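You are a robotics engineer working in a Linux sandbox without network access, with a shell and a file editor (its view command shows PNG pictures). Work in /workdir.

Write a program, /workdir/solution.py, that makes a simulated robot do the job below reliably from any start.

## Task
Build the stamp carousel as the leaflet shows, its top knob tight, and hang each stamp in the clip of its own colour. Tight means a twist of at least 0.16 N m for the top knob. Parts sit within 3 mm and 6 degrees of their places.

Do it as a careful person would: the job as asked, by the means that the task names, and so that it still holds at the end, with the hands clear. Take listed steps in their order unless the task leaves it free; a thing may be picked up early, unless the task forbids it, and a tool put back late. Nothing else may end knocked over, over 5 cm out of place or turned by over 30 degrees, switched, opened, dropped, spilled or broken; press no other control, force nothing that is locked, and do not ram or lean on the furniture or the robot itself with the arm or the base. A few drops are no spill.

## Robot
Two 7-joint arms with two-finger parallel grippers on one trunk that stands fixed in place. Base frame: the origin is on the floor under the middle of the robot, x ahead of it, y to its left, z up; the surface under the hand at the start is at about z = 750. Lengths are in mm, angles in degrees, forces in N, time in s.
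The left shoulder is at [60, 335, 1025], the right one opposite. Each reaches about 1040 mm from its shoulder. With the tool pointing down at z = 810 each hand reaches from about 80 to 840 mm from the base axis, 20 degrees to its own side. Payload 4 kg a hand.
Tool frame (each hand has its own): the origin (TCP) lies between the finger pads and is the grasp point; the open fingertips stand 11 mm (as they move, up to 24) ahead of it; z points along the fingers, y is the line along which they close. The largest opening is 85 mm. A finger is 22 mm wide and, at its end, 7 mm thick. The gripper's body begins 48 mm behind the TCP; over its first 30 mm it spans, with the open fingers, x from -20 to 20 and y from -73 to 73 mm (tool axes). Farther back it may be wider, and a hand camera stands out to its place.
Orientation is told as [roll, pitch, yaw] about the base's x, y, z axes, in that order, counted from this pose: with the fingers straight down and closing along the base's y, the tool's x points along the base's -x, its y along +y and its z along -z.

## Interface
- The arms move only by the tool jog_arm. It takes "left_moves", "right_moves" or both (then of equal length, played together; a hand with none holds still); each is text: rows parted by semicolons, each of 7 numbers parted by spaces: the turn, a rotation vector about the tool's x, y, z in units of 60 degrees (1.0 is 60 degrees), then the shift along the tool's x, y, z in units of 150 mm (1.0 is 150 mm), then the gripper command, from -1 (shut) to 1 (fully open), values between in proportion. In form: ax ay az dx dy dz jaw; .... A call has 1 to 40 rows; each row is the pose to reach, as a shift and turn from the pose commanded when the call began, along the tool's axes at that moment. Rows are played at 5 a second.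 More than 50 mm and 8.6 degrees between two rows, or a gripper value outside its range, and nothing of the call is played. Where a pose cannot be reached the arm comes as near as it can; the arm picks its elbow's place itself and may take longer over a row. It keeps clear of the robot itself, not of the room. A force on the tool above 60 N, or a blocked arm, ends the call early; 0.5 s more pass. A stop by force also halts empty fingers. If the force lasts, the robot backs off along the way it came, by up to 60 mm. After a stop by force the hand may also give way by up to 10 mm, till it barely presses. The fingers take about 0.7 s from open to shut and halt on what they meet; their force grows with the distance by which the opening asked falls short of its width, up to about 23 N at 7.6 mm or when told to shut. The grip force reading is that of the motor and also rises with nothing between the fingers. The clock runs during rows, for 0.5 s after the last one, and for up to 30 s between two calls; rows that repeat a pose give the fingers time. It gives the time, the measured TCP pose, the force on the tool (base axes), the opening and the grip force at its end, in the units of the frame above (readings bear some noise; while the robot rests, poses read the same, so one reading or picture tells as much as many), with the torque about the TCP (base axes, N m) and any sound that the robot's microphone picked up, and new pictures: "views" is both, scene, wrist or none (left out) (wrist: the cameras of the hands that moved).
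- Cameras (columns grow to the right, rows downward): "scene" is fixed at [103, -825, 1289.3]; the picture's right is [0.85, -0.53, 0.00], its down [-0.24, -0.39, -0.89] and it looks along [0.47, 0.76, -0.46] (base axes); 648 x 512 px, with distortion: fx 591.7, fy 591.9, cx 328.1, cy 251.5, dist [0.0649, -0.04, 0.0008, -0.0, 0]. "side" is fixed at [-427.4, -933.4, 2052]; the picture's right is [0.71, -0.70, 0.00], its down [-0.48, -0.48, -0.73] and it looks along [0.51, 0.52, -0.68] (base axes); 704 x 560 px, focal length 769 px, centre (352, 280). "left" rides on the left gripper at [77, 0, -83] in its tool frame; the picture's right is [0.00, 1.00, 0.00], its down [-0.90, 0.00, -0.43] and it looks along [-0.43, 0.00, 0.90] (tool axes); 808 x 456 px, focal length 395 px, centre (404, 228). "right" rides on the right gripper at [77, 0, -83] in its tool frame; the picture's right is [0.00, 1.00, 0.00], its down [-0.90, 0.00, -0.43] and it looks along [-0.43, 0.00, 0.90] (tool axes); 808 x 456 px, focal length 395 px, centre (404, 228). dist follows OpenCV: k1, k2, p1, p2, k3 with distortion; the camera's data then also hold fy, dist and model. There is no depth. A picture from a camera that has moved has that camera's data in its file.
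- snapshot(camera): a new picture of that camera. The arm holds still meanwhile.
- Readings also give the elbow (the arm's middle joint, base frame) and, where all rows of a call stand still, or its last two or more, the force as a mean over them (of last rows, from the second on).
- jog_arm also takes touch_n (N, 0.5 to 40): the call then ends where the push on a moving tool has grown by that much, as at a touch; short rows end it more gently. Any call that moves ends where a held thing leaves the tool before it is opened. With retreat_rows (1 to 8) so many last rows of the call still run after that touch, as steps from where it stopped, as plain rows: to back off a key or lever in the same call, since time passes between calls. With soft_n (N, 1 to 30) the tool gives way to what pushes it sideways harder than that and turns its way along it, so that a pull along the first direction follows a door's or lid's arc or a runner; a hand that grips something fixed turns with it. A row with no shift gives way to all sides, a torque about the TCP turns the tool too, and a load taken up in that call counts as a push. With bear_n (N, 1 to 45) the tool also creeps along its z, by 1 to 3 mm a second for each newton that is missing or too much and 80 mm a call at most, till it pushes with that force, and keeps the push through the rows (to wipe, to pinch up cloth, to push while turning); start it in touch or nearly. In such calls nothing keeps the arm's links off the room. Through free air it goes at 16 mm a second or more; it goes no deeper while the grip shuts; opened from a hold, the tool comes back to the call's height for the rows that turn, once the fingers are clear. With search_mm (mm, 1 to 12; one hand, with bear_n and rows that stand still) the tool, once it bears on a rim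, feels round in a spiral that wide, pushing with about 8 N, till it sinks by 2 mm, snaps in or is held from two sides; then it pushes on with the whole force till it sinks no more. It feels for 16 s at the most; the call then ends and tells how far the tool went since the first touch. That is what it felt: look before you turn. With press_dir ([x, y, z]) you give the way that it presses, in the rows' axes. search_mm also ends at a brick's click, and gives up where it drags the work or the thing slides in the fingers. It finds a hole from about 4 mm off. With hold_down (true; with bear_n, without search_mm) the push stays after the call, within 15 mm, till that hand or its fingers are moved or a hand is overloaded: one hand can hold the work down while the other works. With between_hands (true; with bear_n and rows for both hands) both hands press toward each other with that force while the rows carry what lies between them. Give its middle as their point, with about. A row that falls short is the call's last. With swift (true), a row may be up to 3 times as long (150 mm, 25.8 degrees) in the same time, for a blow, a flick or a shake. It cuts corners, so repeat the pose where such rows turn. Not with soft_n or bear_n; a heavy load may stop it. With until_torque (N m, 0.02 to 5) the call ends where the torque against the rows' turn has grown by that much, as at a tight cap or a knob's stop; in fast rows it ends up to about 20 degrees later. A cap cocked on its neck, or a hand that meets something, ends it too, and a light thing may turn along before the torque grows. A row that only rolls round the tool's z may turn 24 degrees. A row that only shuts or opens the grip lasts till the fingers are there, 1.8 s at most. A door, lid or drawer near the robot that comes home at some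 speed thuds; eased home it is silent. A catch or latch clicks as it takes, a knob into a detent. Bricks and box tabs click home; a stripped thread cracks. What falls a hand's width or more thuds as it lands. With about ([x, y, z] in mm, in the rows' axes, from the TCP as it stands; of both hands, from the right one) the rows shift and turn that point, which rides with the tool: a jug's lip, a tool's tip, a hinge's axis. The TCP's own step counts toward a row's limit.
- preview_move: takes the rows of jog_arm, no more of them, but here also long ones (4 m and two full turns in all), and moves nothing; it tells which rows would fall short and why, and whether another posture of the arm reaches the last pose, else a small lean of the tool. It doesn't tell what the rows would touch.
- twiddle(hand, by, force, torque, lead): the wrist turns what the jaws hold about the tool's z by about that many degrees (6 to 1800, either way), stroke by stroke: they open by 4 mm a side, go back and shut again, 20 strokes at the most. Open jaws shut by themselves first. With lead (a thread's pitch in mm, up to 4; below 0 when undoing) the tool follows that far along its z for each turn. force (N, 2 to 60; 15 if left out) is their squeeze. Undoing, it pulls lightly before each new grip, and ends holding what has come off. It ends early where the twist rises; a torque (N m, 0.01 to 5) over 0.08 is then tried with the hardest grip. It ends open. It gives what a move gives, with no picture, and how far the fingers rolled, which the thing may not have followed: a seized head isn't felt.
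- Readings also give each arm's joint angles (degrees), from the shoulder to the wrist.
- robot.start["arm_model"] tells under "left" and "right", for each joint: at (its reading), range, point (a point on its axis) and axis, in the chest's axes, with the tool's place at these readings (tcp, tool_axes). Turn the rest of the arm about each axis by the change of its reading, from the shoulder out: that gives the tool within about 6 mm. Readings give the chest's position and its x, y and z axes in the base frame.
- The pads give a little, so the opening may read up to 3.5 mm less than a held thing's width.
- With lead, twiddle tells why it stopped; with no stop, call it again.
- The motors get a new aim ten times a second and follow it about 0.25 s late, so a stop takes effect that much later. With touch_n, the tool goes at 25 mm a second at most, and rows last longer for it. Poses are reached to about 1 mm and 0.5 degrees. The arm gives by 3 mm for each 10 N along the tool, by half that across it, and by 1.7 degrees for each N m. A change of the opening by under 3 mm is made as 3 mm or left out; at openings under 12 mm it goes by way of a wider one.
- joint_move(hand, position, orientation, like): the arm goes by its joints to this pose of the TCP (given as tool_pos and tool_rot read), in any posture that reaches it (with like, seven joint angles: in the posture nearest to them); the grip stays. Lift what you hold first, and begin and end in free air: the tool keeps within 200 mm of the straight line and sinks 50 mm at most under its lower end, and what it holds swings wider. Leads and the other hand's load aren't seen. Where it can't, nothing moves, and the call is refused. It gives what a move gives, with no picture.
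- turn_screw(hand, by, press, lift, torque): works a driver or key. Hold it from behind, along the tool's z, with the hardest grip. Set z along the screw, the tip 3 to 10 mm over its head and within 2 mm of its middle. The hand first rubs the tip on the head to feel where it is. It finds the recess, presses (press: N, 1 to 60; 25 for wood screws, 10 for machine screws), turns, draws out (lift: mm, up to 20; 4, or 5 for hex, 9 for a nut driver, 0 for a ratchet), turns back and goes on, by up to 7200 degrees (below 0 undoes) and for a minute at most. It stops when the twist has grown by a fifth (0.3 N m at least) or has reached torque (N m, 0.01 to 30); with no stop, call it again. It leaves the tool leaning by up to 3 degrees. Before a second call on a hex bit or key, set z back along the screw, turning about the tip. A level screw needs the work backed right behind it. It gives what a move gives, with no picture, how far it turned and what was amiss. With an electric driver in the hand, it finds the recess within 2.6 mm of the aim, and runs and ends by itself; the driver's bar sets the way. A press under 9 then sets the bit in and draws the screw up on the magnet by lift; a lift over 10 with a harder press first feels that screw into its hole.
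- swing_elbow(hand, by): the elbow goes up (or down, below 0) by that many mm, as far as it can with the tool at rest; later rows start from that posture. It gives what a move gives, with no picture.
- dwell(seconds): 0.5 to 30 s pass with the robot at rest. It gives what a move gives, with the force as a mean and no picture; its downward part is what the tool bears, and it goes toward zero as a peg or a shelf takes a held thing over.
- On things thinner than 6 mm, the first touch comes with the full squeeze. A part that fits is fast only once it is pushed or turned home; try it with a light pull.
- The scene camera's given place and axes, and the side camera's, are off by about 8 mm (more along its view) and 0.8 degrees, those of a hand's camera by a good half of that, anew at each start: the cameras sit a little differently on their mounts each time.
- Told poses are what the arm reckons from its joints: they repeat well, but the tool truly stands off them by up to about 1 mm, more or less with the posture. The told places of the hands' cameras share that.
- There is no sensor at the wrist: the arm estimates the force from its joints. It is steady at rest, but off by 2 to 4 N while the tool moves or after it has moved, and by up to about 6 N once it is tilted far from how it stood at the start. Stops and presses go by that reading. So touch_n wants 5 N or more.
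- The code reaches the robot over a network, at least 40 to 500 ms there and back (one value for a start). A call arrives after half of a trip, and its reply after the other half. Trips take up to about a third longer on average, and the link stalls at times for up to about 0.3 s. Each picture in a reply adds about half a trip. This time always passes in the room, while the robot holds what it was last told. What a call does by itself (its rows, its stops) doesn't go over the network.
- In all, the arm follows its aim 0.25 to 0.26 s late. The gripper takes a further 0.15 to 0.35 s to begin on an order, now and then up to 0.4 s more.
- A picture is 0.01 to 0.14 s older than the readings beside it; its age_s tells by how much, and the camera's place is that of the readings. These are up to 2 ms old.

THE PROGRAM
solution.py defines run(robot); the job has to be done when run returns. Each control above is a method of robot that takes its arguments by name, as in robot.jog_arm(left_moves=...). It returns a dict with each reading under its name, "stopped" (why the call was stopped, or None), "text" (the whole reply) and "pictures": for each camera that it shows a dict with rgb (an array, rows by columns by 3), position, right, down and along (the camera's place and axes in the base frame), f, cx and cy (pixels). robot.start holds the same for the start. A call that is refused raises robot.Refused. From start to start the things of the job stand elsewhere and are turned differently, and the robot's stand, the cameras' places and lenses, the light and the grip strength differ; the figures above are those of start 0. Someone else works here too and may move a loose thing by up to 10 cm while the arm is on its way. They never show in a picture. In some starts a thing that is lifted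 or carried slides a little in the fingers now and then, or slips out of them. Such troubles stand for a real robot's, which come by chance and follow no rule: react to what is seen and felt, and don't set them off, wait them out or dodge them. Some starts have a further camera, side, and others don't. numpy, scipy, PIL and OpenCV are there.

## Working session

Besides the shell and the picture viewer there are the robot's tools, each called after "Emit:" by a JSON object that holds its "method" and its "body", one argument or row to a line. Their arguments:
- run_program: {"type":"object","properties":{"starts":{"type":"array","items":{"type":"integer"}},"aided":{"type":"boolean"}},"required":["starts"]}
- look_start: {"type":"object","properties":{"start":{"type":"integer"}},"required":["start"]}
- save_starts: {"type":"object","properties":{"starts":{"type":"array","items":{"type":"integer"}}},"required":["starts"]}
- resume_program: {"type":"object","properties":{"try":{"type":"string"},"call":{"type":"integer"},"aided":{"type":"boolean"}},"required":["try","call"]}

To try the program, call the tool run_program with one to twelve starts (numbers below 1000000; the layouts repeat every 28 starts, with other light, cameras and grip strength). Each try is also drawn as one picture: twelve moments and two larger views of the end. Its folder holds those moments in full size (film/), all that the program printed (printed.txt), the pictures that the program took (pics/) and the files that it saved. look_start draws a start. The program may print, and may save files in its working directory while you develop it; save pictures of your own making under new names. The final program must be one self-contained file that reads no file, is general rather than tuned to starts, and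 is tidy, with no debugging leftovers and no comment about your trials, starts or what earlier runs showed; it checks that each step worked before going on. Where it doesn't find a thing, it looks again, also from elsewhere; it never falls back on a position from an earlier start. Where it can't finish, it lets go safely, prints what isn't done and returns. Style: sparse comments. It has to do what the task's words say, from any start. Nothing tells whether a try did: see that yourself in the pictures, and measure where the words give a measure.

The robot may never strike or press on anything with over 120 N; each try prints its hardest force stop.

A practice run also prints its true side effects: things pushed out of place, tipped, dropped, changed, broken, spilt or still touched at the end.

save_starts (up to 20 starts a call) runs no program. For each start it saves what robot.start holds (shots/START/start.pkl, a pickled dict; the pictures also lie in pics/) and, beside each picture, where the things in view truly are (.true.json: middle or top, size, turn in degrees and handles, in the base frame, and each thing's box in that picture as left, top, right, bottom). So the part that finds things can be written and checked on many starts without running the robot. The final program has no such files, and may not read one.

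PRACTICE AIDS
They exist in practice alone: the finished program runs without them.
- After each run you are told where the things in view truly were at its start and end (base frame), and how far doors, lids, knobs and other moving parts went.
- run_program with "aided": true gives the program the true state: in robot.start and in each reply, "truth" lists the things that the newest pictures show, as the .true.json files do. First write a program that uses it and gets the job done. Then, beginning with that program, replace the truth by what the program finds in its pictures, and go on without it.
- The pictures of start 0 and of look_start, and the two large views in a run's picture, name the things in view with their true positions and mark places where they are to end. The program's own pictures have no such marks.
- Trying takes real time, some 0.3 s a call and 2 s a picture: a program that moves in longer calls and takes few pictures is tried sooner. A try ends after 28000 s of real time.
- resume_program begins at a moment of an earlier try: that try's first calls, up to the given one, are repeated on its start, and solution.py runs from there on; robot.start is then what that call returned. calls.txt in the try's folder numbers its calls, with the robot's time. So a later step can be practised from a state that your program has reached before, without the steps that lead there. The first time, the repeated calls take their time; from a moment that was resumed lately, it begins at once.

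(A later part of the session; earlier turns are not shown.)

```bash
cd /workdir; cat dev/dbg.py dev/lib.py dev/dry.py; grep -n "==\|!!\|INJ" runs/027_start2/log.txt | head -150
```

```text
import os, pickle, time, traceback
W0 = os.times().elapsed
np.set_printoptions(precision=1, suppress=True, linewidth=200, legacy="1.25")
LOG = open("log.txt", "w"); ST = dict(t=0, n=0, job=None, looks=[]); SHOTS = []; TRUTH = {}
def true_of(p): return [v for k, v in TRUTH.items() if {"knob": "knob", "first": "sleeve0", "second": "sleeve0", "large": "large clip", "small": "small clip"}.get(p.name.split()[0], p.name.split()[0] + " hand") in k]
def log(*a): LOG.write(" ".join(map(str, a)) + "\n"); LOG.flush()
def wrapm(cls, name, before=None, after=None):
    f = getattr(cls, name)
    def g(self, *a, **k):
        c = before(self, *a, **k) if before else None
        try: r = f(self, *a, **k)
        except Trouble as e:
            if not hasattr(e, "seen"): e.seen = 1; log("!! %s: %s" % (name, e))
            raise
        if after: after(self, r, c, *a, **k)
        return r
    setattr(cls, name, g)
class Spy:
    def __init__(s, r): s.r, s.start, s.Refused = r, r.start, r.Refused
    def __getattr__(s, n):
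        def g(**k):
            try: r = getattr(s.r, n)(**k)
            except s.Refused as e: log("REFUSED", n, e, *([np.array(ST["r"][k["hand"] + "_joint angles"]), np.array(k["like"])] if n == "joint_move" else [])); raise
            for t in r.get("truth") or []:
                if "centre" in t: TRUTH[t["name"] + ("" if "sleeve" not in t["name"] else str(int(t["centre"][2] > 790 and math.dist(t["centre"][:2], ST["job"].foot.pose.p[:2]) < 9)) if ST["job"].foot.pose else "")] = (ST["n"], t["centre"], t.get("tilt"))
            ST["n"] += 1; ST["t"] = r.get("time", ST["t"]); ST["op"] = n[:4] + "".join(" %s%s" % (q[:2], k[q]) for q in ("touch_n", "bear_n") if q in k); ST["r"] = r
            if n == "twiddle": log("#%d %.0f twiddle" % (ST["n"], ST["t"]), r["fingers rolled"], r["stopped"], r[k["hand"] + "_tool_pos"], r[k["hand"] + "_grip_width"])
            return r
        return g
def _settle(self, reply, goal, _f=Arm.settle):
    try: return _f(self, reply, goal)
    finally:
        m = goal.offset(self.tool)
        log("#%d %.0f %s %s %s miss %s %.1f F%s w%.1f %s" % (ST["n"], ST["t"], self.name[0], ST["op"], goal.p, m[:3], np.linalg.norm(m[3:]), self.force.round().astype(int), self.width, (reply["stopped"] or "")[:60]))
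Arm.settle = _settle
def state(job): return {p.name: (p.pose.p, p.pose.R, p.mounted, p in job.scene.parts) for p in [job.foot, *job.parts.values()] if p.pose is not None}
def _look(self, v, c):
    self.last = v; v.n = ST["n"]; j = ST["job"]
    ST["looks"].append(dict(n=v.n, arm=self.name, w=self.width, err=self.camera.error, grey=self.camera.grey, parts=state(j), boards=[(b.pose.p, b.pose.R) for b in j.scene.boards],
                            held=self.held and (self.held.name, self.grip.pose.p, self.grip.pose.R, self.grip.waist, self.grip.width)))
    pickle.dump(ST["looks"], open("looks.pkl", "wb"))
wrapm(Arm, "look", None, _look)
def crop(v, parts, size=200, half=None, at=None, text=""):
    U = np.vstack([v.pixels(p.pose(outline(p, v, parts)[0])) for p in parts])
    at = parts[0].centre if at is None else at; c = v.pixels(at)
    h = (half or parts[0].shape.radius * 1.2) * v.focal / max(v.eye.local(at)[2], 30); s = size / 2 / h
    A = np.array([[s, 0, size / 2 - c[0] * s], [0, s, size / 2 - c[1] * s]])
    im = cv2.warpAffine((255 * (v.rgb / 255.) ** .7).astype(np.uint8), A, (size, size), flags=cv2.INTER_CUBIC)
    for u in U @ A[:, :2].T + A[:, 2]:
        if (u >= 0).all() and (u < size - 1).all(): im[int(u[1] + .5), int(u[0] + .5)] = (0, 255, 0)
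    cv2.putText(im, "%d %s" % (getattr(v, "n", 0), text), (2, 12), 0, .42, (255, 255, 0)); SHOTS.append(im[..., ::-1].copy())
    k = (len(SHOTS) - 1) // 40; ims = SHOTS[40 * k:]; ims = ims + [SHOTS[0] * 0] * (-len(ims) % 8)
    cv2.imwrite("fits%d.png" % k, np.vstack([np.hstack(ims[i:i + 8]) for i in range(0, len(ims), 8)]))
def _hold(self, r, g, arm, view):
    s = agreement(arm.held, [view]); w = arm.grip.waist
    log("    hold", arm.held.name, r, "%.2f" % s, arm.grip.pose(w) - g(w), g.offset(arm.grip.pose)[3:], "label %.2f" % arm.held.label); crop(view, [arm.held], text="hold %.2f" % s)
wrapm(Watch, "check_hold", lambda s, arm, view: arm.grip.pose, _hold)
def _car(self, r, p, views):
    o = self.scene.parts + [a.held for a in self.arms if a.held]
    log("    foot", r, "%.2f" % agreement(self.foot, views, o), self.foot.pose.p, p.offset(self.foot.pose)[:3], *["| %s %.2f yaw %.1f lean %.1f" % (w.name[0], agreement(w, views, o), heading(w.pose.R[:, 0]), lean(w.pose.R)) for w in self.mounted() if is_wheel(w)])
    crop(views[0], [self.foot] + self.mounted() + [a.held for a in self.arms if a.held], half=95, at=self.foot.pose.p + 90 * UP, text="foot")
wrapm(Watch, "check_carousel", lambda s, v: s.foot.pose, _car)
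wrapm(Watch, "seen_seated", None, lambda s, r, c, part, views: log("    seated", part.name, r, "%.2f" % agreement(part, views, s.scene.parts), part.pose.p, "lean %.1f yaw %.1f" % (lean(part.pose.R), heading(part.pose.R[:, 0]))))
wrapm(Watch, "seek", lambda s, v: s.missing(), lambda s, r, c, v: [log("    found", p.name, *((p.centre, "lean %.0f yaw %.0f %.2f label %.2f" % (lean(p.pose.R), heading(p.pose.R[:, 0]), agreement(p, best_views(p.centre, v, 5), s.scene.parts), p.label)) if p in s.scene.parts else ["NOT"]), true_of(p) or "") for p in c])
wrapm(Watch, "doubted", None, lambda s, r, c, v, parts: r and log("    doubted", [p.name for p in r]))
wrapm(Watch, "survey", None, lambda s, r, c: log("    cal", [a.camera.error.round(2).tolist() for a in s.arms], "foot", s.foot.pose.p, "cloth", len(s.scene.cloth)))
wrapm(Job, "pick", lambda s, part, route, grip: log("== pick", part.name, route.arm.name, "lean %.0f tilt %.0f cam %.0f %s" % (lean(part.pose.R), grip.tilt(), heading(route.goal.R[:, 0]), "" if grip.firm else "PINCH"), part.centre) or part.pose,
      lambda s, r, p, part, route, grip: (log("    moved", p.offset(part.pose)), crop(r.last, [part], text="pick")))
for _n in "put_down", "move_foot", "hunt", "find_carousel", "inspect", "finish", "slip_on", "screw_on", "hang", "approach", "make_room", "drag", "prepare", "tighten":
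    wrapm(Job, _n, lambda s, *a, _n=_n: log("== %s" % _n, "cpu %.0f wall %.0f" % (time.process_time(), os.times().elapsed - W0)))
wrapm(Job, "__init__", lambda s, r: ST.update(job=s))
_run = run
def run(robot):
    try: _run(Spy(robot))
    except Exception: log(traceback.format_exc()); raise
    finally: log("END t %.0f calls %d cpu %.0f wall %.0f" % (ST["t"], ST["n"], time.process_time(), os.times().elapsed - W0))
import pickle,time,glob,json,sys,os,re
os.chdir('/workdir')
for _f in sorted(glob.glob('src/[a-y]_*.py')): exec(compile(open(_f).read(),_f,'exec'))
np.set_printoptions(precision=2,suppress=True,linewidth=170)
def survey_dir(s): return sorted(glob.glob(f'runs/00[67]_start{s}'))[-1]
LAY=[0,3,7,10,11,13,17,19,20,21,23,26]
def load_views(s):
    L=pickle.load(open(survey_dir(s)+'/log.pkl','rb')); C={'left':Camera(),'right':Camera()}
    V=[View(c,C[h],w) for h,c,w in L]
    for v,(h,c,w) in zip(V,L): v.hand=h
    return V,C
def truth_of(s):
    T={}
    for f in glob.glob(f'shots/{s}/pics/*.true.json'):
        for t in json.load(open(f))['things']:
            if 'centre' in t: T[(t['name'],tuple(t['centre']))]=t
    return list(T.values())
def crop(v,parts,size=200,half=None,at=None,gamma=.7):
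    U=[v.pixels(p.pose(outline(p,v)[0])) for p in parts]; U=np.vstack(U) if U else np.zeros((0,2))
    c=v.pixels(parts[0].centre if at is None else at)
    if half is None: half=parts[0].shape.radius*1.15
    h=half*v.focal/max(v.eye.local(parts[0].centre if at is None else at)[2],30); s=size/2/h
    A=np.array([[s,0,size/2-c[0]*s],[0,s,size/2-c[1]*s]])
    im=cv2.warpAffine((255*(v.rgb/255.)**gamma).astype(np.uint8),A,(size,size),flags=cv2.INTER_CUBIC)
    for u in U@A[:,:2].T+A[:,2]:
        if (u>=0).all() and (u<size-1).all(): im[int(u[1]+.5):int(u[1]+.5)+1+(size>250),int(u[0]+.5):int(u[0]+.5)+1+(size>250)]=(0,255,0)
    return im[...,::-1].copy()
def sheet(ims,n,path='tmp/a.png'):
    ims=list(ims); ims+=[ims[0]*0]*(-len(ims)%n); cv2.imwrite(path,np.vstack([np.hstack(ims[i:i+n]) for i in range(0,len(ims),n)]))
def match(p,T):
    key={'knob':'knob','first sleeve':'sleeve','second sleeve':'sleeve','large wheel':'large clip','small wheel':'small clip','foot':'foot','board':'board'}.get(p.name,p.name.split()[0]+' hand')
    c=[t for t in T if key in t['name']]
    if not c: return None
    return min(c,key=lambda t:np.linalg.norm(p.centre-t['centre']))
def load_found(s,views=False):
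    L,cal=pickle.load(open(f'tmp/found{s}.pkl','rb')); K={p.name:p for p in kit()}; P=[];B=[]
    for n,p,R in L:
        if n=='board': B.append(Part(n,PLANK,(),Pose(p,R)))
        elif n=='foot': P.append(Part(n,FOOT,(),Pose(p,R)))
        else: P.append(K[n].at(Pose(p,R)))
    if not views: return P,B
    V,C=load_views(s)
    for h in C: C[h].error,C[h].grey=cal[h]
    for v in V: v.remount()
    return P,B,V
from PIL import Image
class Run:
    def __init__(s,d):
        s.d=sorted(glob.glob(f'runs/{d}*'))[-1]; s.L={l['n']:l for l in pickle.load(open(s.d+'/looks.pkl','rb'))}
        s.F=dict(zip(s.L,[f[:-4] for f in sorted(glob.glob(s.d+'/pics/*.png'),key=lambda f:int(os.path.basename(f).split('_')[0])) if '/000_' not in f]))
    def view(s,n):
        l=s.L[n]; f=s.F[n]; c=json.load(open(f+'.json')); c['rgb']=np.array(Image.open(f+'.png').convert('RGB'))
        cam=Camera(); cam.error,cam.grey=l['err'],l['grey']; v=View(c,cam,l['w']); v.n=n; return v
    def parts(s,n):
        K={p.name:p for p in kit()+[Part('foot',FOOT)]}; l=s.L[n]; out={}
        for k,(p,R,m,there) in l['parts'].items():
            K[k].pose=Pose(p,R); K[k].mounted=m
            if there: out[k]=K[k]
        return out
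    def held(s,n,v):
        h=s.L[n]['held']
        if h: return {p.name:p for p in kit()+[Part('foot',FOOT)]}[h[0]].at(v.tool@Pose(h[1],h[2]))
import sys
exec(open('/workdir/dev/lib.py').read())
class Fake:
    class Refused(Exception): pass
    def __init__(s, lay):
        s.start=pickle.load(open(f'shots/{lay}/start.pkl','rb')); s.arms={}; s.n=0; s.low=99
    def bind(s, job):
        s.job=job
        for a in job.arms: s.arms[a.name]=dict(arm=a,q=a.joints.copy(),pose=a.tool,w=85.)
    def reply(s,**k):
        r=dict(stopped=None,text='',time=s.n,**k); s.n+=1
        for n,a in s.arms.items():
            r[n+'_joint angles']=a['q']; r[n+'_grip_width']=a['w']; r[n+'_ft_force']=np.zeros(3)
            r[n+'_tool_pos']=a['pose'].p-a['arm'].offsets[0]; r[n+'_tool_rot']=Rotation.from_matrix(a['pose'].R@DOWN).as_euler('xyz',degrees=True)
        return r
    def jog_arm(s,left_moves=None,right_moves=None,**k):
        a=s.arms['left' if left_moves else 'right']; P=a['pose']
        for row in (left_moves or right_moves).split(';'):
            x=np.array(row.split(),float); g=P@Pose(x[3:6]*150,turn(x[:3]*60)); q=a['arm'].chain.follow(a['q'],g)
            if q is None or a['arm'].chain.margin(q)<0: print('   FALLS SHORT',g.p,a['q']); break
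            a['q'],a['pose']=q,g; a['w']=42.5*(x[6]+1) if x[6]>-0.99 else s.gw
        return s.reply()
    def joint_move(s,hand,position,orientation,like):
        a=s.arms[hand]; a['q']=np.array(like); a['pose']=Pose(position+a['arm'].offsets[0],Rotation.from_euler('xyz',orientation,degrees=True).as_matrix()@DOWN); return s.reply()
    def twiddle(s,hand,**k):
        s.arms[hand]['w']=44; r=s.reply(**{'fingers rolled':10}); r['stopped']='torque asked'; return r
def dry(lay,edit=None):
    rb=Fake(lay); job=Job(rb); rb.bind(job); P,B=load_found(lay); T0=time.time()
    job.scene.set_boards(B); job.foot.pose=[p for p in P if p.name=='foot'][0].pose; job.scene.parts=[job.foot]
    for p in P:
        if p.name!='foot': job.parts[p.name].pose=p.pose; job.scene.parts.append(job.parts[p.name])
    if edit: edit(job)
    _pick=job.pick; out=[]
    def pick(part,route,grip):
        rb.gw=grip.width; out.append('%s%s/%s%s t%.0f c%.0f'%('' if grip.firm else 'DRAG ',part.name[:4]+part.name.split()[-1][0],route.arm.name[0],'' if lean(part.pose.R)<5 else ' L%.0f'%lean(part.pose.R),grip.tilt(),route.cost)); return _pick(part,route,grip)
    job.pick=pick
    def hold(arm,view): arm.held.pose=arm.tool@arm.grip.pose; return True
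    job.check_hold=hold; job.check_carousel=lambda v:True; job.doubted=lambda v,p:[]; job.find_carousel=lambda:[]
    def seated(part,views): part.mounted=True; return True
    job.seen_seated=seated
    def hunt():
        for p in job.missing(): print('   hunt',p.name); job.scene.parts.append(p)
    job.hunt=hunt
    f0=job.foot.pose.p
    try: job.prepare(); job.build()
    except Trouble as t: print('  TROUBLE',t)
    job.finish(); print(lay,'%.0fs'%(time.time()-T0),'calls',rb.n,f0[:2].round(),job.foot.pose.p[:2].round(),job.undone(),'|',', '.join(out),flush=True)
Arm.look=lambda s:None
def fit(*a,**k): pass
def agreement(*a,**k): return 1
if __name__=='__main__':
    for l in sys.argv[1:]: dry(int(l))
def mk(lay):
    rb=Fake(lay); job=Job(rb); rb.bind(job); P,B=load_found(lay)
    job.scene.set_boards(B); job.foot.pose=[p for p in P if p.name=='foot'][0].pose; job.scene.parts=[job.foot]
    for p in P:
        if p.name!='foot': job.parts[p.name].pose=p.pose; job.scene.parts.append(job.parts[p.name])
    job.site=job.foot.pose.p
    return job
1:INJ plan ['small wheel', 'blue stamp', 'yellow stamp', 'second sleeve', 'knob']
30:== prepare cpu 33 wall 188
31:== pick orange stamp right lean 92 tilt -90 cam -91  [ 473.8 -119.8  761.7]
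42:== put_down cpu 35 wall 228
51:== pick first sleeve right lean 0 tilt 0 cam -2  [ 433.  -143.9  775.9]
63:== approach cpu 36 wall 268
71:== slip_on cpu 36 wall 284
80:== pick large wheel left lean 5 tilt 0 cam -90  [549.1 360.2 764.3]
93:== approach cpu 37 wall 350
101:== slip_on cpu 37 wall 365
108:== pick blue stamp left lean 0 tilt 0 cam -7  [441.1 230.3 786.8]
119:== approach cpu 39 wall 402
123:INJ drop blue stamp 0.71 [466.6  79.  873.1]
124:!! approach: test drop of the blue stamp
125:== hunt cpu 40 wall 413
133:== pick blue stamp left lean 0 tilt 0 cam -138  [462.  116.6 779.2]
144:== approach cpu 43 wall 468
152:== hang cpu 43 wall 478
161:== pick red stamp left lean 0 tilt 0 cam 118  [327.1 248.7 786.9]
171:== approach cpu 45 wall 523
179:== hang cpu 46 wall 541
188:== pick yellow stamp left lean 0 tilt 0 cam -55  [406.1 295.6 786.7]
198:== approach cpu 47 wall 575
202:INJ drop yellow stamp 0.78 [413.3 -86.4 987.3]
203:!! approach: test drop of the yellow stamp
204:== hunt cpu 47 wall 589
213:== make_room cpu 49 wall 622
214:== pick yellow stamp right lean 87 tilt 45 cam 166  [ 603.2 -251.5  761.7]
225:== put_down cpu 50 wall 648
234:== pick yellow stamp right lean 0 tilt 0 cam -79  [ 445.6 -194.8  787.2]
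246:== approach cpu 52 wall 702
254:== hang cpu 52 wall 717
263:== pick green stamp right lean 13 tilt 0 cam -9  [316.3 141.  783.5]
275:== approach cpu 54 wall 754
283:== hang cpu 55 wall 774
292:== inspect cpu 56 wall 789
293:== find_carousel cpu 56 wall 789
304:== pick red stamp left lean 7 tilt 0 cam 160  [356.4  20.3 813.7]
317:== pick second sleeve left lean 0 tilt 0 cam 133  [348.6 320.9 783.2]
329:== approach cpu 60 wall 874
333:INJ drop second sleeve 0.67 [460.5   8.  979.9]
334:!! approach: test drop of the second sleeve
335:== hunt cpu 60 wall 890
342:== make_room cpu 62 wall 917
343:== pick second sleeve right lean 90 tilt 58 cam 158  [410.3 100.7 758.9]
355:== put_down cpu 63 wall 945
373:== pick second sleeve left lean 0 tilt 0 cam 61  [399.8 150.2 777. ]
386:== approach cpu 65 wall 1026
394:== slip_on cpu 66 wall 1047
401:== pick small wheel right lean 0 tilt 0 cam 47  [ 505.7 -327.3  766.1]
413:== approach cpu 67 wall 1079
417:INJ drop small wheel 0.39 [474.3 -86.  930.9]
418:!! approach: test drop of the small wheel
419:== hunt cpu 67 wall 1086
428:== pick small wheel right lean 0 tilt 0 cam 15  [ 486.6 -164.9  766.8]
439:== approach cpu 73 wall 1137
447:== slip_on cpu 74 wall 1156
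454:== pick knob left lean 0 tilt 0 cam -54  [ 266.2 -147.9  764. ]
466:== approach cpu 75 wall 1193
470:INJ drop knob 0.68 [427.6 -13.  970.2]
471:!! approach: test drop of the knob
472:== hunt cpu 75 wall 1207
501:== pick small wheel right lean 0 tilt 0 cam -4  [418.1  -5.5 896.8]
514:== make_room cpu 85 wall 1371
515:== pick knob right lean 180 tilt -125 cam 4  [265.1  59.4 764.1]
518:!! pick: the right hand could not come down
519:== make_room cpu 89 wall 1387
520:== pick knob right lean 180 tilt -125 cam 4  [265.1  59.4 764.1]
529:!! pick: the right hand could not come down
530:== make_room cpu 93 wall 1409
531:== pick knob left lean 180 tilt -125 cam -116  [265.1  59.4 764.1]
544:== put_down cpu 95 wall 1447
555:== hunt cpu 97 wall 1485
565:== pick small wheel right lean 0 tilt 0 cam 1  [417.5  -5.1 897. ]
577:== make_room cpu 103 wall 1555
578:== pick knob right lean 65 tilt 34 cam -60  [278.3 -88.9 763.7]
589:== put_down cpu 104 wall 1575
598:== pick knob left lean 0 tilt 0 cam -54  [ 323.1 -133.6  764.3]
611:== approach cpu 104 wall 1628
619:== screw_on cpu 105 wall 1643
623:== tighten cpu 105 wall 1649
636:== pick teal stamp right lean 0 tilt 0 cam -123  [ 299.6 -288.7  783.7]
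648:== approach cpu 107 wall 2006
656:== hang cpu 112 wall 2028
665:== pick pink stamp right lean 0 tilt 0 cam -123  [ 292.7 -368.7  783.6]
677:== approach cpu 114 wall 2073
685:== hang cpu 115 wall 2090
694:== pick purple stamp right lean 0 tilt 0 cam 54  [ 388.5 -267.5  783.5]
706:== approach cpu 117 wall 2128
714:== hang cpu 118 wall 2140
723:== make_room cpu 118 wall 2157
724:== pick orange stamp left lean 92 tilt 45 cam 57  [ 526.6 -117.7  762.4]
736:== put_down cpu 119 wall 2184
745:== hunt cpu 120 wall 2215
753:== pick orange stamp left lean 0 tilt 0 cam 76  [476.6 152.9 775.6]
764:== approach cpu 123 wall 2261
772:== hang cpu 125 wall 2281
781:== inspect cpu 126 wall 2304
782:== find_carousel cpu 126 wall 2304
797:== find_carousel cpu 128 wall 2340
803:== pick blue stamp left lean 0 tilt 25 cam -117  [434.   56.1 813.8]
816:== pick green stamp right lean 0 tilt -25 cam -12  [478.4 -22.3 814.3]
829:== hunt cpu 135 wall 2454
838:== make_room cpu 138 wall 2487
839:== pick red stamp left lean 88 tilt 45 cam 66  [329.9  77.8 760.9]
850:== put_down cpu 139 wall 2508
869:== make_room cpu 141 wall 2554
870:== pick red stamp left lean 0 tilt 0 cam -82  [489.5 209.4 786.8]
882:== put_down cpu 142 wall 2579
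891:== make_room cpu 143 wall 2602
892:== pick red stamp left lean 0 tilt 0 cam -82  [505.3 269.6 786.3]
902:== put_down cpu 145 wall 2626
911:== make_room cpu 146 wall 2654
912:== pick red stamp left lean 0 tilt 0 cam -91  [490.3 209.6 786.6]
922:== put_down cpu 148 wall 2678
931:== make_room cpu 150 wall 2701
932:== pick red stamp left lean 0 tilt 0 cam -69  [505.3 269.8 786.4]
942:== put_down cpu 151 wall 2720
951:== make_room cpu 152 wall 2740
952:== pick red stamp left lean 0 tilt 0 cam -78  [490.6 209.8 786.5]
962:== put_down cpu 154 wall 2759
971:== make_room cpu 155 wall 2777
972:== pick red stamp left lean 0 tilt 0 cam -82  [505.  270.1 786.9]
982:== put_down cpu 156 wall 2798
991:== make_room cpu 157 wall 2820
992:== pick red stamp left lean 0 tilt 0 cam -92  [490.3 210.4 786.4]
1002:== put_down cpu 159 wall 2840
1011:== make_room cpu 160 wall 2861
1012:== pick red stamp left lean 0 tilt 0 cam -68  [504.9 270.2 787.1]
1022:== put_down cpu 161 wall 2882
1031:== make_room cpu 163 wall 2903
1032:== pick red stamp left lean 0 tilt 0 cam -92  [490.2 209.3 786.4]
1042:== put_down cpu 164 wall 2922
1051:== make_room cpu 165 wall 2942
1052:== pick red stamp left lean 0 tilt 0 cam -68  [505.3 270.3 786.5]
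1062:== put_down cpu 166 wall 2963
1071:== make_room cpu 168 wall 2985
1072:== pick red stamp left lean 0 tilt 0 cam -93  [489.8 210.2 786.3]
1082:== put_down cpu 169 wall 3009
1091:== make_room cpu 171 wall 3035
1092:== pick red stamp left lean 0 tilt 0 cam -68  [505.  269.9 786. ]
1102:== put_down cpu 172 wall 3059
1111:== make_room cpu 173 wall 3080
1112:== pick red stamp left lean 0 tilt 0 cam -93  [490.5 209.3 786.3]
1122:== put_down cpu 174 wall 3104
1131:== make_room cpu 175 wall 3127
1132:== pick red stamp left lean 0 tilt 0 cam -84  [505.1 269.8 786.6]
1142:== put_down cpu 177 wall 3150
1151:== make_room cpu 178 wall 3174
1152:== pick red stamp left lean 0 tilt 0 cam -90  [490.1 210.  786.2]
```

```bash
cd /workdir; sed -n '280,316p;780,840p' runs/027_start2/log.txt | cut -c1-220
```

```text
#235 564 r jog_ [502.3 -42.2 897.5] miss [ 0.1 -0.1  0.5] 0.2 F[-1  1  0] w24.8 
    hold green stamp True 0.74 [ 0. -0.  0.] [ 0.  0. -0.] label 20.00
    foot True 0.69 [417.   -5.9 750.1] [-0.1  0.1 -0.3] | l 0.69 yaw 156.7 lean 3.6
== hang cpu 55 wall 774
#237 567 r jog_ to8 [502.2 -42.6 867.5] miss [-0.5 -0.5 -0.1] 0.2 F[0 0 0] w24.8 
#238 569 r jog_ to10 [475.5 -31.2 867.5] miss [-0.5  0.6  0. ] 0.2 F[1 0 0] w24.8 
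    foot True 0.70 [417.1  -5.6 750. ] [ 0.1  0.3 -0. ] | l 0.69 yaw 156.6 lean 3.9
#240 572 r jog_ to6 [475.6 -30.9 857.5] miss [0.1 0.3 0.5] 0.3 F[0 1 1] w24.8 
#241 574 r jog_ [475.6 -30.9 857.5] miss [0.1 0.3 0.5] 0.3 F[0 1 1] w33.5 
#242 575 r jog_ [475.8 -30.9 902.5] miss [ 0.  -0.3  0.6] 0.3 F[ 0 -1  0] w33.5 
    foot True 0.71 [417.1  -6.1 749.9] [-0.1 -0.5 -0.1] | l 0.70 yaw 156.6 lean 1.1
    seated green stamp True 0.67 [476.1 -31.8 784.4] lean 0.7 yaw 60.1
== inspect cpu 56 wall 789
== find_carousel cpu 56 wall 789
#244 578 r join [ 399.2   -8.  1032.6] miss [-0.1  0.4  0.3] 0.2 F[0 0 0] w33.5 
#245 580 r jog_ [399.2  -8.  982. ] miss [0.4 0.1 0.4] 0.2 F[0 0 0] w33.5 
#246 582 r jog_ [399.2  -8.  982. ] miss [0.2 0.1 0.6] 0.2 F[0 0 0] w85.3 
#248 588 r join [412.1  11.2 982. ] miss [ 0.3  0.1 -0. ] 0.1 F[0 0 0] w85.3 
#250 595 r join [435.   -7.4 982. ] miss [0.3 0.4 0.3] 0.3 F[ 0  0 -1] w85.3 
    foot True 0.80 [417.1  -5.8 750.1] [-0.   0.3  0.2] | l 0.72 yaw 156.6 lean 0.2
    seated blue stamp True 0.81 [442.5  56.1 783.5] lean 4.0 yaw 155.3
    seated red stamp True 0.79 [353.1  21.8 783.9] lean 6.9 yaw -110.0
    seated yellow stamp True 0.78 [391.5 -62.5 783.6] lean 2.8 yaw -23.1
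    seated green stamp True 0.77 [474.4 -30.5 783.3] lean 2.2 yaw 66.7
== pick red stamp left lean 7 tilt 0 cam 160  [356.4  20.3 813.7]
#252 602 r join [ 287.9 -334.9 1080. ] miss [-0.5  0.1  0.1] 0.3 F[ 1 -1  0] w85.3 
#253 611 l join [365.4  16.1 897. ] miss [ 0.   0.1 -0.1] 0.4 F[2 0 2] w33.5 
#254 613 l jog_ [365.4  16.1 897. ] miss [ 0.1  0.1 -0. ] 0.2 F[2 0 1] w36.7 
#256 615 l jog_ [362.9  17.7 877.7] miss [-0.4  0.1 -0.3] 0.5 F[1 0 3] w36.7 
#257 617 l jog_ to10 [360.5  19.  852.9] miss [-0.7  0.2  0.1] 0.5 F[ 2 -1  2] w36.7 
#258 618 l jog_ [360.5  19.  852.9] miss [-0.5  0.1  0.5] 0.4 F[2 0 2] w24.8 
    moved [ 0.7  0.6  0.5  0.  -0.7  0.1]
#259 620 l jog_ to8 [358.4  19.3 852. ] miss [0.1 0.5 0.4] 0.4 F[ 1 -1  0] w24.8 
#260 622 l jog_ [358.4  19.3 852. ] miss [0.1 0.5 0.4] 0.3 F[ 1 -1  0] w33.5 
#261 624 l jog_ [358.4  19.3 897. ] miss [-0.6 -0.1  0.6] 0.4 F[ 1 -1  0] w33.5 
    foot True 0.58 [417.7  -5.6 750.2] [0.7 0.2 0.1] | l 0.65 yaw 156.5 lean 0.3
    seated red stamp True 0.74 [358.4  20.4 783.9] lean 1.0 yaw -113.5
    seated orange stamp True 0.72 [435.9 -42.5 862.8] lean 0.9 yaw -61.8
== inspect cpu 126 wall 2304
== find_carousel cpu 126 wall 2304
#658 1761 l join [ 290.3  335.3 1080. ] miss [ 0.1 -0.2 -0.5] 0.1 F[1 0 1] w31.6 
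#659 1769 r join [399.5  -3.1 982. ] miss [-0.2 -0.  -0.7] 0.1 F[1 1 0] w31.6 
#660 1771 r jog_ [399.5  -3.1 982. ] miss [-0.2 -0.2 -0.3] 0.2 F[1 1 0] w84.8 
#662 1777 r join [416.4  12.7 982. ] miss [0.3 0.1 0. ] 0.2 F[0 1 0] w84.8 
#664 1784 r join [434.5 -10.5 982. ] miss [ 0.1 -0.2 -0.1] 0.2 F[0 1 0] w84.8 
    foot True 0.72 [417.3  -5.9 750.3] [-0.  -0.7  0.7] | l 0.69 yaw 164.6 lean 0.4 | s 0.74 yaw -152.2 lean 0.2
    seated blue stamp True 0.78 [434.1  56.1 783.6] lean 0.2 yaw 153.5
    seated yellow stamp True 0.73 [399.7 -68.  783.8] lean 0.9 yaw -14.8
    seated green stamp True 0.70 [478.6 -22.6 783.5] lean 0.3 yaw 63.3
    seated red stamp False 0.22 [354.4  11.8 784.2] lean 1.1 yaw -105.4
    seated teal stamp True 0.76 [452.7  12.3 861. ] lean 0.7 yaw -151.6
    seated pink stamp True 0.74 [380.2 -25.8 861.7] lean 2.9 yaw -62.1
    seated purple stamp True 0.70 [397.8  31.3 861.2] lean 2.6 yaw 117.8
    seated orange stamp True 0.72 [435.9 -42.4 861.2] lean 1.5 yaw -61.9
== find_carousel cpu 128 wall 2340
#666 1799 r join [399.6  -9.4 982. ] miss [-0.  -0.2  0. ] 0.4 F[ 2 -1  0] w84.8 
#668 1805 r join [410.8  10.9 982. ] miss [0.2 0.1 0.2] 0.3 F[0 0 0] w84.8 
#670 1812 r join [435.3  -5.6 982. ] miss [-0.3  0.2 -0.1] 0.4 F[1 1 0] w84.8 
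    foot True 0.78 [417.2  -5.7 750.5] [-0.1  0.2  0.2] | l 0.65 yaw 164.5 lean 0.7 | s 0.77 yaw -152.2 lean 0.2
    seated red stamp False 0.15 [354.2  11.8 784.8] lean 1.0 yaw -105.4
== pick blue stamp left lean 0 tilt 25 cam -117  [434.   56.1 813.8]
#672 1820 r join [ 287.9 -334.9 1080. ] miss [-0.3  0.1 -0.1] 0.1 F[1 0 0] w84.8 
#673 1827 l join [446.   80.  891.8] miss [-0.4  0.2 -0.3] 0.3 F[2 0 1] w31.6 
#674 1829 l jog_ [446.   80.  891.8] miss [ 0.1 -0.3 -0.4] 0.3 F[1 0 1] w36.7 
#676 1831 l jog_ [441.9  72.3 874.7] miss [-0.2  0.   0.6] 0.2 F[1 0 0] w36.7 
#677 1833 l jog_ to10 [437.2  62.9 852. ] miss [ 0.  -0.7 -0.3] 0.2 F[ 1 -1  1] w36.7 
#678 1835 l jog_ [437.2  62.9 852. ] miss [ 0.1 -0.4 -0.2] 0.2 F[ 2 -1  1] w24.8 
    moved [-0.2  0.1  1.   0.1 -0.1 -0.2]
#679 1836 l jog_ to8 [436.   63.4 850.7] miss [ 0.7 -0.  -0.3] 0.3 F[ 1 -1  1] w24.8 
#680 1838 l jog_ [436.   63.4 850.7] miss [ 0.7 -0.  -0.1] 0.4 F[2 0 1] w33.5 
#681 1840 l jog_ [441.1  81.8 891.5] miss [ 0.3 -0.2 -0.2] 0.3 F[ 0  0 -2] w33.5 
    foot True 0.48 [416.6  -5.5 751. ] [-0.6  0.2  0.4] | l 0.62 yaw 164.4 lean 0.5 | s 0.66 yaw -152.5 lean 0.6
    seated blue stamp True 0.74 [434.9  57.3 785.3] lean 2.0 yaw 164.0
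== pick green stamp right lean 0 tilt -25 cam -12  [478.4 -22.3 814.3]
#683 1850 l join [ 290.3  335.3 1080. ] miss [ 0.1  0.1 -0. ] 0.3 F[ 2 -1  1] w33.5 
#684 1854 r join [504.4 -27.6 892.4] miss [ 0.4  0.2 -0.4] 0.3 F[-1  1 -1] w84.8 
#685 1856 r jog_ [504.4 -27.6 892.4] miss [0.1 0.1 0.6] 0.3 F[-1  1 -1] w37.3 
#687 1858 r jog_ [496.8 -26.2 873.5] miss [-0.1 -0.2  0.7] 0.2 F[0 2 1] w37.3 
#688 1860 r jog_ to10 [486.5 -23.9 850.8] miss [ 0.1 -0.1 -0.4] 0.3 F[0 0 1] w37.3 
#689 1862 r jog_ [486.5 -23.9 850.8] miss [ 0.1 -0.1 -0.3] 0.2 F[0 0 1] w24.8 
    moved [ 0.7  0.1 -0.7  0.1  0.  -0.5]
#690 1864 r jog_ to8 [485.9 -22.5 851.6] miss [ 0.5  0.2 -0.4] 0.3 F[0 0 0] w24.8 
#691 1866 r jog_ [485.9 -22.5 851.6] miss [ 0.5  0.1 -0.2] 0.3 F[0 0 0] w34.3 
#692 1868 r jog_ [505.  -22.7 892.4] miss [ 0.2 -0.6  0.2] 0.1 F[-1  0 -1] w34.3 
    foot True 0.67 [416.9  -5.  750.2] [ 0.3  0.5 -0.8] | l 0.68 yaw 164.5 lean 0.3 | s 0.64 yaw -153.1 lean 0.6
    seated green stamp True 0.74 [477.9 -22.3 783.6] lean 1.3 yaw 75.2
== hunt cpu 135 wall 2454
#694 1873 r join [ 287.9 -334.9 1080. ] miss [-0.   0.4  0.1] 0.4 F[1 0 0] w34.3 
#695 1881 l join [337.4  16.5 982. ] miss [ 0.2 -0.4 -0. ] 0.3 F[ 2 -1  2] w33.5 
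#696 1884 l jog_ [337.4  16.5 982. ] miss [ 0.2 -0.1 -0. ] 0.3 F[ 2 -1  2] w85.3 
#698 1890 l join [347.   -4.6 982. ] miss [-0.3 -0.2  0.1] 0.2 F[0 0 0] w85.3 
#700 1897 l join [372.7   9.9 982. ] miss [ 0.1 -0.3  0.3] 0.1 F[ 0 -1  0] w85.3 
    foot True 0.72 [417.9  -5.4 750.2] [ 1.  -0.3  0. ] | l 0.74 yaw 164.4 lean 0.2 | s 0.75 yaw -152.7 lean 0.3
    seated red stamp False 0.16 [354.2  11.8 784.8] lean 1.0 yaw -105.4
    found red stamp [329.9  77.8 760.9] lean 88 yaw -24 0.79 label 20.00 [(700, [330.0, 78.0, 762.0], 87)]
== make_room cpu 138 wall 2487
== pick red stamp left lean 88 tilt 45 cam 66  [329.9  77.8 760.9]
#702 1904 l join [353.9 132.8 909.1] miss [-0.1  0.7  0.2] 0.2 F[ 1 -3 -1] w85.3 
```

```bash
cd /workdir; grep -n "==\|!!\|INJ" runs/027_start4/log.txt | cut -c1-150 | head -130
```

```text
1:INJ plan ['knob', 'small wheel', 'purple stamp', 'large wheel', 'orange stamp']
30:== prepare cpu 34 wall 190
31:== move_foot cpu 34 wall 191
32:== pick foot right lean 0 tilt 0 cam 2  [516.7 -77.8 833.1]
45:== pick first sleeve left lean 0 tilt 0 cam 31  [575.7 164.3 782.3]
57:== approach cpu 35 wall 250
65:== slip_on cpu 36 wall 269
72:== pick large wheel left lean 0 tilt 0 cam -99  [591.5 318.  764.6]
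84:== approach cpu 36 wall 298
88:INJ drop large wheel 0.53 [503.7  13.9 944.3]
89:!! approach: test drop of the large wheel
90:== hunt cpu 37 wall 306
97:== pick large wheel left lean 6 tilt 0 cam -44  [545.   42.5 763.8]
108:== approach cpu 43 wall 358
113:== slip_on cpu 43 wall 371
120:== pick yellow stamp left lean 0 tilt 0 cam -67  [462.1 192.3 786.2]
131:== approach cpu 44 wall 400
139:== hang cpu 45 wall 410
148:== pick green stamp left lean 0 tilt 0 cam 47  [449.  295.8 786.5]
158:== approach cpu 46 wall 445
166:== hang cpu 47 wall 456
175:== pick blue stamp left lean 15 tilt 0 cam 31  [538.6 113.  782.8]
187:== approach cpu 48 wall 486
195:== hang cpu 49 wall 496
204:== make_room cpu 49 wall 509
205:== pick red stamp left lean 88 tilt -115 cam -15  [292.6 304.7 760.9]
217:== put_down cpu 51 wall 532
226:== make_room cpu 51 wall 551
227:== pick red stamp left lean 88 tilt 45 cam -88  [504.9 270.7 768.3]
239:== put_down cpu 52 wall 572
248:== pick red stamp left lean 0 tilt 0 cam 72  [504.4 269.8 786.7]
260:== approach cpu 54 wall 619
268:== hang cpu 55 wall 631
277:== inspect cpu 56 wall 643
278:== find_carousel cpu 56 wall 643
289:== pick second sleeve right lean 0 tilt 0 cam -108  [ 311.7 -190.6  774.5]
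300:== approach cpu 58 wall 695
308:== slip_on cpu 59 wall 724
317:== pick small wheel right lean 0 tilt 0 cam -108  [ 460.7 -374.3  765.2]
328:== approach cpu 60 wall 784
332:INJ drop small wheel 0.48 [486.6 -99.4 938.4]
333:!! approach: test drop of the small wheel
334:== hunt cpu 60 wall 799
341:== pick small wheel right lean 8 tilt 0 cam -86  [ 489.8 -195.9  763.6]
352:== approach cpu 65 wall 844
360:== slip_on cpu 66 wall 866
369:== pick knob right lean 0 tilt 0 cam 109  [ 569.9 -319.1  770.6]
380:== approach cpu 67 wall 906
384:INJ drop knob 0.72 [462.2 -20.  950.1]
385:!! approach: test drop of the knob
386:== hunt cpu 67 wall 912
394:== make_room cpu 70 wall 935
395:== pick knob right lean 66 tilt 58 cam 154  [594.4  -4.  763.9]
406:== put_down cpu 72 wall 963
415:== pick knob right lean 0 tilt 0 cam -94  [ 489.9 -193.8  763.7]
427:== approach cpu 73 wall 1006
435:== screw_on cpu 74 wall 1029
439:== tighten cpu 74 wall 1033
452:== pick teal stamp right lean 0 tilt 0 cam -73  [ 324.6 -356.1  782.1]
463:== approach cpu 75 wall 1325
471:== hang cpu 76 wall 1334
480:== pick orange stamp right lean 0 tilt 0 cam 94  [ 355.6 -409.1  782.5]
492:== approach cpu 77 wall 1369
496:INJ drop orange stamp 0.81 [489.4  23.  983.4]
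497:!! approach: test drop of the orange stamp
498:== hunt cpu 77 wall 1379
524:== make_room cpu 85 wall 1501
525:== pick purple stamp right lean 0 tilt 0 cam -44  [ 334.1 -285.7  782. ]
536:== put_down cpu 87 wall 1521
545:== make_room cpu 88 wall 1538
546:== pick orange stamp right lean 80 tilt 45 cam 39  [ 302.7 -268.2  765. ]
558:== put_down cpu 89 wall 1555
567:== pick orange stamp right lean 0 tilt 0 cam -81  [ 445.  -194.5  776.3]
579:== approach cpu 90 wall 1604
587:== hang cpu 93 wall 1624
596:== pick purple stamp right lean 0 tilt 0 cam 112  [ 506.1 -285.2  782.5]
608:== approach cpu 95 wall 1659
612:INJ drop purple stamp 0.81 [456.6 -95.9 979.2]
613:!! approach: test drop of the purple stamp
614:== hunt cpu 95 wall 1676
622:== make_room cpu 98 wall 1706
623:== pick purple stamp right lean 0 tilt 25 cam 87  [ 465.3 -126.9  774.1]
634:== put_down cpu 105 wall 1741
643:== pick purple stamp right lean 0 tilt 0 cam 13  [ 490.7 -194.8  776.4]
655:== approach cpu 106 wall 1773
663:== hang cpu 110 wall 1792
672:== make_room cpu 110 wall 1808
673:== pick pink stamp right lean 92 tilt 90 cam 8  [ 627.3 -220.7  761. ]
684:== put_down cpu 111 wall 1830
693:== make_room cpu 111 wall 1851
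694:== pick pink stamp right lean 91 tilt 58 cam -130  [ 504.7 -255.9  769.4]
706:== put_down cpu 112 wall 1873
725:== pick pink stamp right lean 0 tilt 0 cam -90  [ 505.2 -254.2  784.6]
737:== approach cpu 114 wall 1947
745:== hang cpu 118 wall 1962
754:== inspect cpu 120 wall 1984
755:== find_carousel cpu 120 wall 1984
770:== find_carousel cpu 123 wall 2014
776:== pick yellow stamp left lean 1 tilt 25 cam -120  [485.5  17.7 811.4]
789:== pick blue stamp right lean 1 tilt -25 cam -125  [399.3 -79.3 816.7]
802:== pick red stamp right lean 1 tilt 25 cam 143  [491.2 -72.6 811.7]
816:== hunt cpu 135 wall 2145
825:== make_room cpu 137 wall 2178
826:== pick green stamp left lean 87 tilt -90 cam -54  [340.9  66.  761.6]
837:== put_down cpu 138 wall 2197
846:== make_room cpu 139 wall 2213
847:== pick green stamp left lean 89 tilt -58 cam 18  [474.2 165.  766.9]
859:== put_down cpu 139 wall 2234
868:== make_room cpu 141 wall 2258
869:== pick green stamp left lean 0 tilt 0 cam -142  [475.8 166.1 787.3]
881:== put_down cpu 142 wall 2284
890:== make_room cpu 144 wall 2305
891:== pick green stamp left lean 0 tilt 0 cam -135  [490.  224.7 785.8]
901:== put_down cpu 145 wall 2328
910:== make_room cpu 147 wall 2354
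911:== pick green stamp left lean 0 tilt 0 cam -141  [475.9 165.1 785.2]
921:== put_down cpu 148 wall 2377
930:== make_room cpu 150 wall 2397
931:== pick green stamp left lean 0 tilt 0 cam -135  [489.7 224.8 785.9]
941:== put_down cpu 151 wall 2416
950:== make_room cpu 153 wall 2442
951:== pick green stamp left lean 0 tilt 0 cam -143  [475.4 164.5 785.6]
961:== put_down cpu 154 wall 2465
970:== make_room cpu 155 wall 2481
971:== pick green stamp left lean 0 tilt 0 cam -134  [489.6 224.3 786.2]
981:== put_down cpu 156 wall 2497
990:== make_room cpu 158 wall 2514
991:== pick green stamp left lean 0 tilt 0 cam -143  [475.1 165.  786.2]
1001:== put_down cpu 159 wall 2530
1010:== make_room cpu 160 wall 2545
```

```bash
cd /workdir; grep -n "==\|!!\|INJ\|REFUS" runs/027_start25/log.txt | cut -c1-200 | head -60; tail -5 runs/027_start25/log.txt
```

```text
1:INJ plan ['knob', 'blue stamp', 'first sleeve', 'purple stamp', 'red stamp']
30:== prepare cpu 35 wall 193
31:== move_foot cpu 35 wall 194
32:== pick foot right lean 0 tilt 0 cam -48  [620.7 -68.2 834.8]
45:== pick first sleeve right lean 0 tilt 0 cam -6  [ 488.8 -404.3  783.7]
55:== approach cpu 38 wall 270
59:INJ drop first sleeve 0.14 [ 498.9 -239.1  907.7]
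60:!! approach: test drop of the first sleeve
61:== hunt cpu 38 wall 277
68:== make_room cpu 40 wall 312
69:== pick first sleeve right lean 90 tilt -45 cam -113  [ 514.  -289.   766.9]
80:== put_down cpu 41 wall 345
89:== pick first sleeve right lean 0 tilt 0 cam 46  [ 520.1 -240.3  775.8]
101:== approach cpu 42 wall 400
109:== slip_on cpu 42 wall 416
116:== pick large wheel left lean 0 tilt 0 cam -56  [652.3 240.9 765.5]
129:== approach cpu 43 wall 461
134:== slip_on cpu 44 wall 469
141:== pick red stamp left lean 0 tilt 0 cam -67  [490.9 121.7 786.7]
152:== approach cpu 45 wall 501
156:INJ drop red stamp 0.57 [ 457.4 -111.3 1035.6]
157:!! approach: test drop of the red stamp
158:== hunt cpu 45 wall 515
168:== make_room cpu 48 wall 548
169:== pick knob right lean 0 tilt 0 cam 98  [ 499.5 -341.8  771.6]
180:!! make_room: the knob slipped out of the fingers
181:== hunt cpu 51 wall 582
188:== make_room cpu 52 wall 605
189:== drag cpu 53 wall 606
190:== pick red stamp right lean 88 tilt -88 cam 30 PINCH [ 434.  -223.3  760.7]
203:== hunt cpu 58 wall 645
211:== make_room cpu 60 wall 681
212:== pick red stamp right lean 84 tilt -58 cam 25  [ 518.  -251.2  766.8]
223:== put_down cpu 60 wall 707
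225:REFUSED joint_move it found no way there; nothing moved [ -47.8   30.4  -68.1  122.2 -127.9  -27.6  150.5] [ -2.4  31.1 -27.7  98.4  17.1  54.7 123.9]
226:REFUSED joint_move it found no way there; nothing moved [ -47.8   30.4  -68.1  122.2 -127.9  -27.6  150.5] [ -0.4  27.1 -24.4  94.7  12.4  60.9 128.1]
228:REFUSED joint_move it found no way there; nothing moved [ -37.5   30.4  -53.1  125.9 -118.3  -17.6  141.7] [  3.6  22.1 -18.3  87.    7.1  72.  133. ]
229:REFUSED joint_move it found no way there; nothing moved [ -37.5   30.4  -53.1  125.9 -118.3  -17.6  141.7] [11.8 10.6  0.  94.  -0.  75.5 48.2]
230:REFUSED joint_move it found no way there; nothing moved [ -37.5   30.4  -53.1  125.9 -118.3  -17.6  141.7] [11.8 10.6  0.  94.  -0.  75.5 48.2]
231:REFUSED joint_move it found no way there; nothing moved [ -37.5   30.4  -53.1  125.9 -118.3  -17.6  141.7] [11.8 10.6  0.  94.  -0.  75.5 48.2]
232:REFUSED joint_move it found no way there; nothing moved [ -37.5   30.4  -53.1  125.9 -118.3  -17.6  141.7] [12.5 18.8  0.  82.8 -0.  78.3 47.5]
233:REFUSED joint_move it found no way there; nothing moved [ -37.5   30.4  -53.1  125.9 -118.3  -17.6  141.7] [12.5 18.8  0.  82.8 -0.  78.3 47.5]
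234:REFUSED joint_move it found no way there; nothing moved [ -37.5   30.4  -53.1  125.9 -118.3  -17.6  141.7] [12.5 18.8  0.  82.8 -0.  78.3 47.5]
235:REFUSED joint_move it found no way there; nothing moved [ -37.5   30.4  -53.1  125.9 -118.3  -17.6  141.7] [ 12.5  18.8   0.   82.8  -0.   78.3 107.5]
236:REFUSED joint_move it found no way there; nothing moved [ -37.5   30.4  -53.1  125.9 -118.3  -17.6  141.7] [ 12.5  18.8   0.   82.8  -0.   78.3 107.5]
237:REFUSED joint_move it found no way there; nothing moved [ -37.5   30.4  -53.1  125.9 -118.3  -17.6  141.7] [ 12.5  18.8   0.   82.8  -0.   78.3 107.5]
238:REFUSED joint_move it found no way there; nothing moved [ -37.5   30.4  -53.1  125.9 -118.3  -17.6  141.7] [ 11.8  10.6   0.   94.   -0.   75.5 108.2]
239:REFUSED joint_move it found no way there; nothing moved [ -37.5   30.4  -53.1  125.9 -118.3  -17.6  141.7] [ 11.8  10.6   0.   94.   -0.   75.5 108.2]
240:REFUSED joint_move it found no way there; nothing moved [ -37.5   30.4  -53.1  125.9 -118.3  -17.6  141.7] [ 11.8  10.6   0.   94.   -0.   75.5 108.2]
241:REFUSED joint_move it found no way there; nothing moved [ -37.5   30.4  -53.1  125.9 -118.3  -17.6  141.7] [ 11.8  10.6   0.   94.   -0.   75.5 -11.8]
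242:REFUSED joint_move it found no way there; nothing moved [ -37.5   30.4  -53.1  125.9 -118.3  -17.6  141.7] [ 11.8  10.6   0.   94.   -0.   75.5 -11.8]
243:REFUSED joint_move it found no way there; nothing moved [ -37.5   30.4  -53.1  125.9 -118.3  -17.6  141.7] [ 11.8  10.6   0.   94.   -0.   75.5 -11.8]
244:REFUSED joint_move it found no way there; nothing moved [ -37.5   30.4  -53.1  125.9 -118.3  -17.6  141.7] [ 12.5  18.9   0.   82.8  -0.   78.3 -12.5]
245:REFUSED joint_move it found no way there; nothing moved [ -37.5   30.4  -53.1  125.9 -118.3  -17.6  141.7] [ 12.5  18.9   0.   82.8  -0.   78.3 -12.5]
246:REFUSED joint_move it found no way there; nothing moved [ -37.5   30.4  -53.1  125.9 -118.3  -17.6  141.7] [ 12.5  18.9   0.   82.8  -0.   78.3 -12.5]
247:REFUSED joint_move it found no way there; nothing moved [ -37.5   30.4  -53.1  125.9 -118.3  -17.6  141.7] [ 11.8  10.6   0.   93.9   0.   75.5 -71.8]
248:REFUSED joint_move it found no way there; nothing moved [ -37.5   30.4  -53.1  125.9 -118.3  -17.6  141.7] [ 11.8  10.6   0.   93.9   0.   75.5 -71.8]
249:REFUSED joint_move it found no way there; nothing moved [ -37.5   30.4  -53.1  125.9 -118.3  -17.6  141.7] [ 11.8  10.6   0.   93.9   0.   75.5 -71.8]
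250:REFUSED joint_move it found no way there; nothing moved [ -37.5   30.4  -53.1  125.9 -118.3  -17.6  141.7] [ 12.5  18.9   0.   82.8   0.   78.4 -72.6]
251:REFUSED joint_move it found no way there; nothing moved [ -37.5   30.4  -53.1  125.9 -118.3  -17.6  141.7] [ 12.5  18.9   0.   82.8   0.   78.4 -72.6]
#195 936 r jog_ to6 [ 495.9 -261.4  770. ] miss [-0.2 -0.  16.7] 0.1 F[1 1 1] w24.5 stopped in row 6 (right hand): the force on the tool changed
#196 937 r jog_ [ 495.7 -261.5  786.7] miss [0.1 0.  0. ] 0.1 F[1 1 1] w33.8 
#197 939 r jog_ [ 477.9 -270.   827.2] miss [ 0.2  0.4 -0. ] 0.1 F[2 0 0] w33.8 
#198 942 r jog_ [ 477.9 -270.   887.2] miss [0.3 0.7 0.2] 0.1 F[1 0 0] w33.8 
END t 942 calls 198 cpu 421 wall 1627
```

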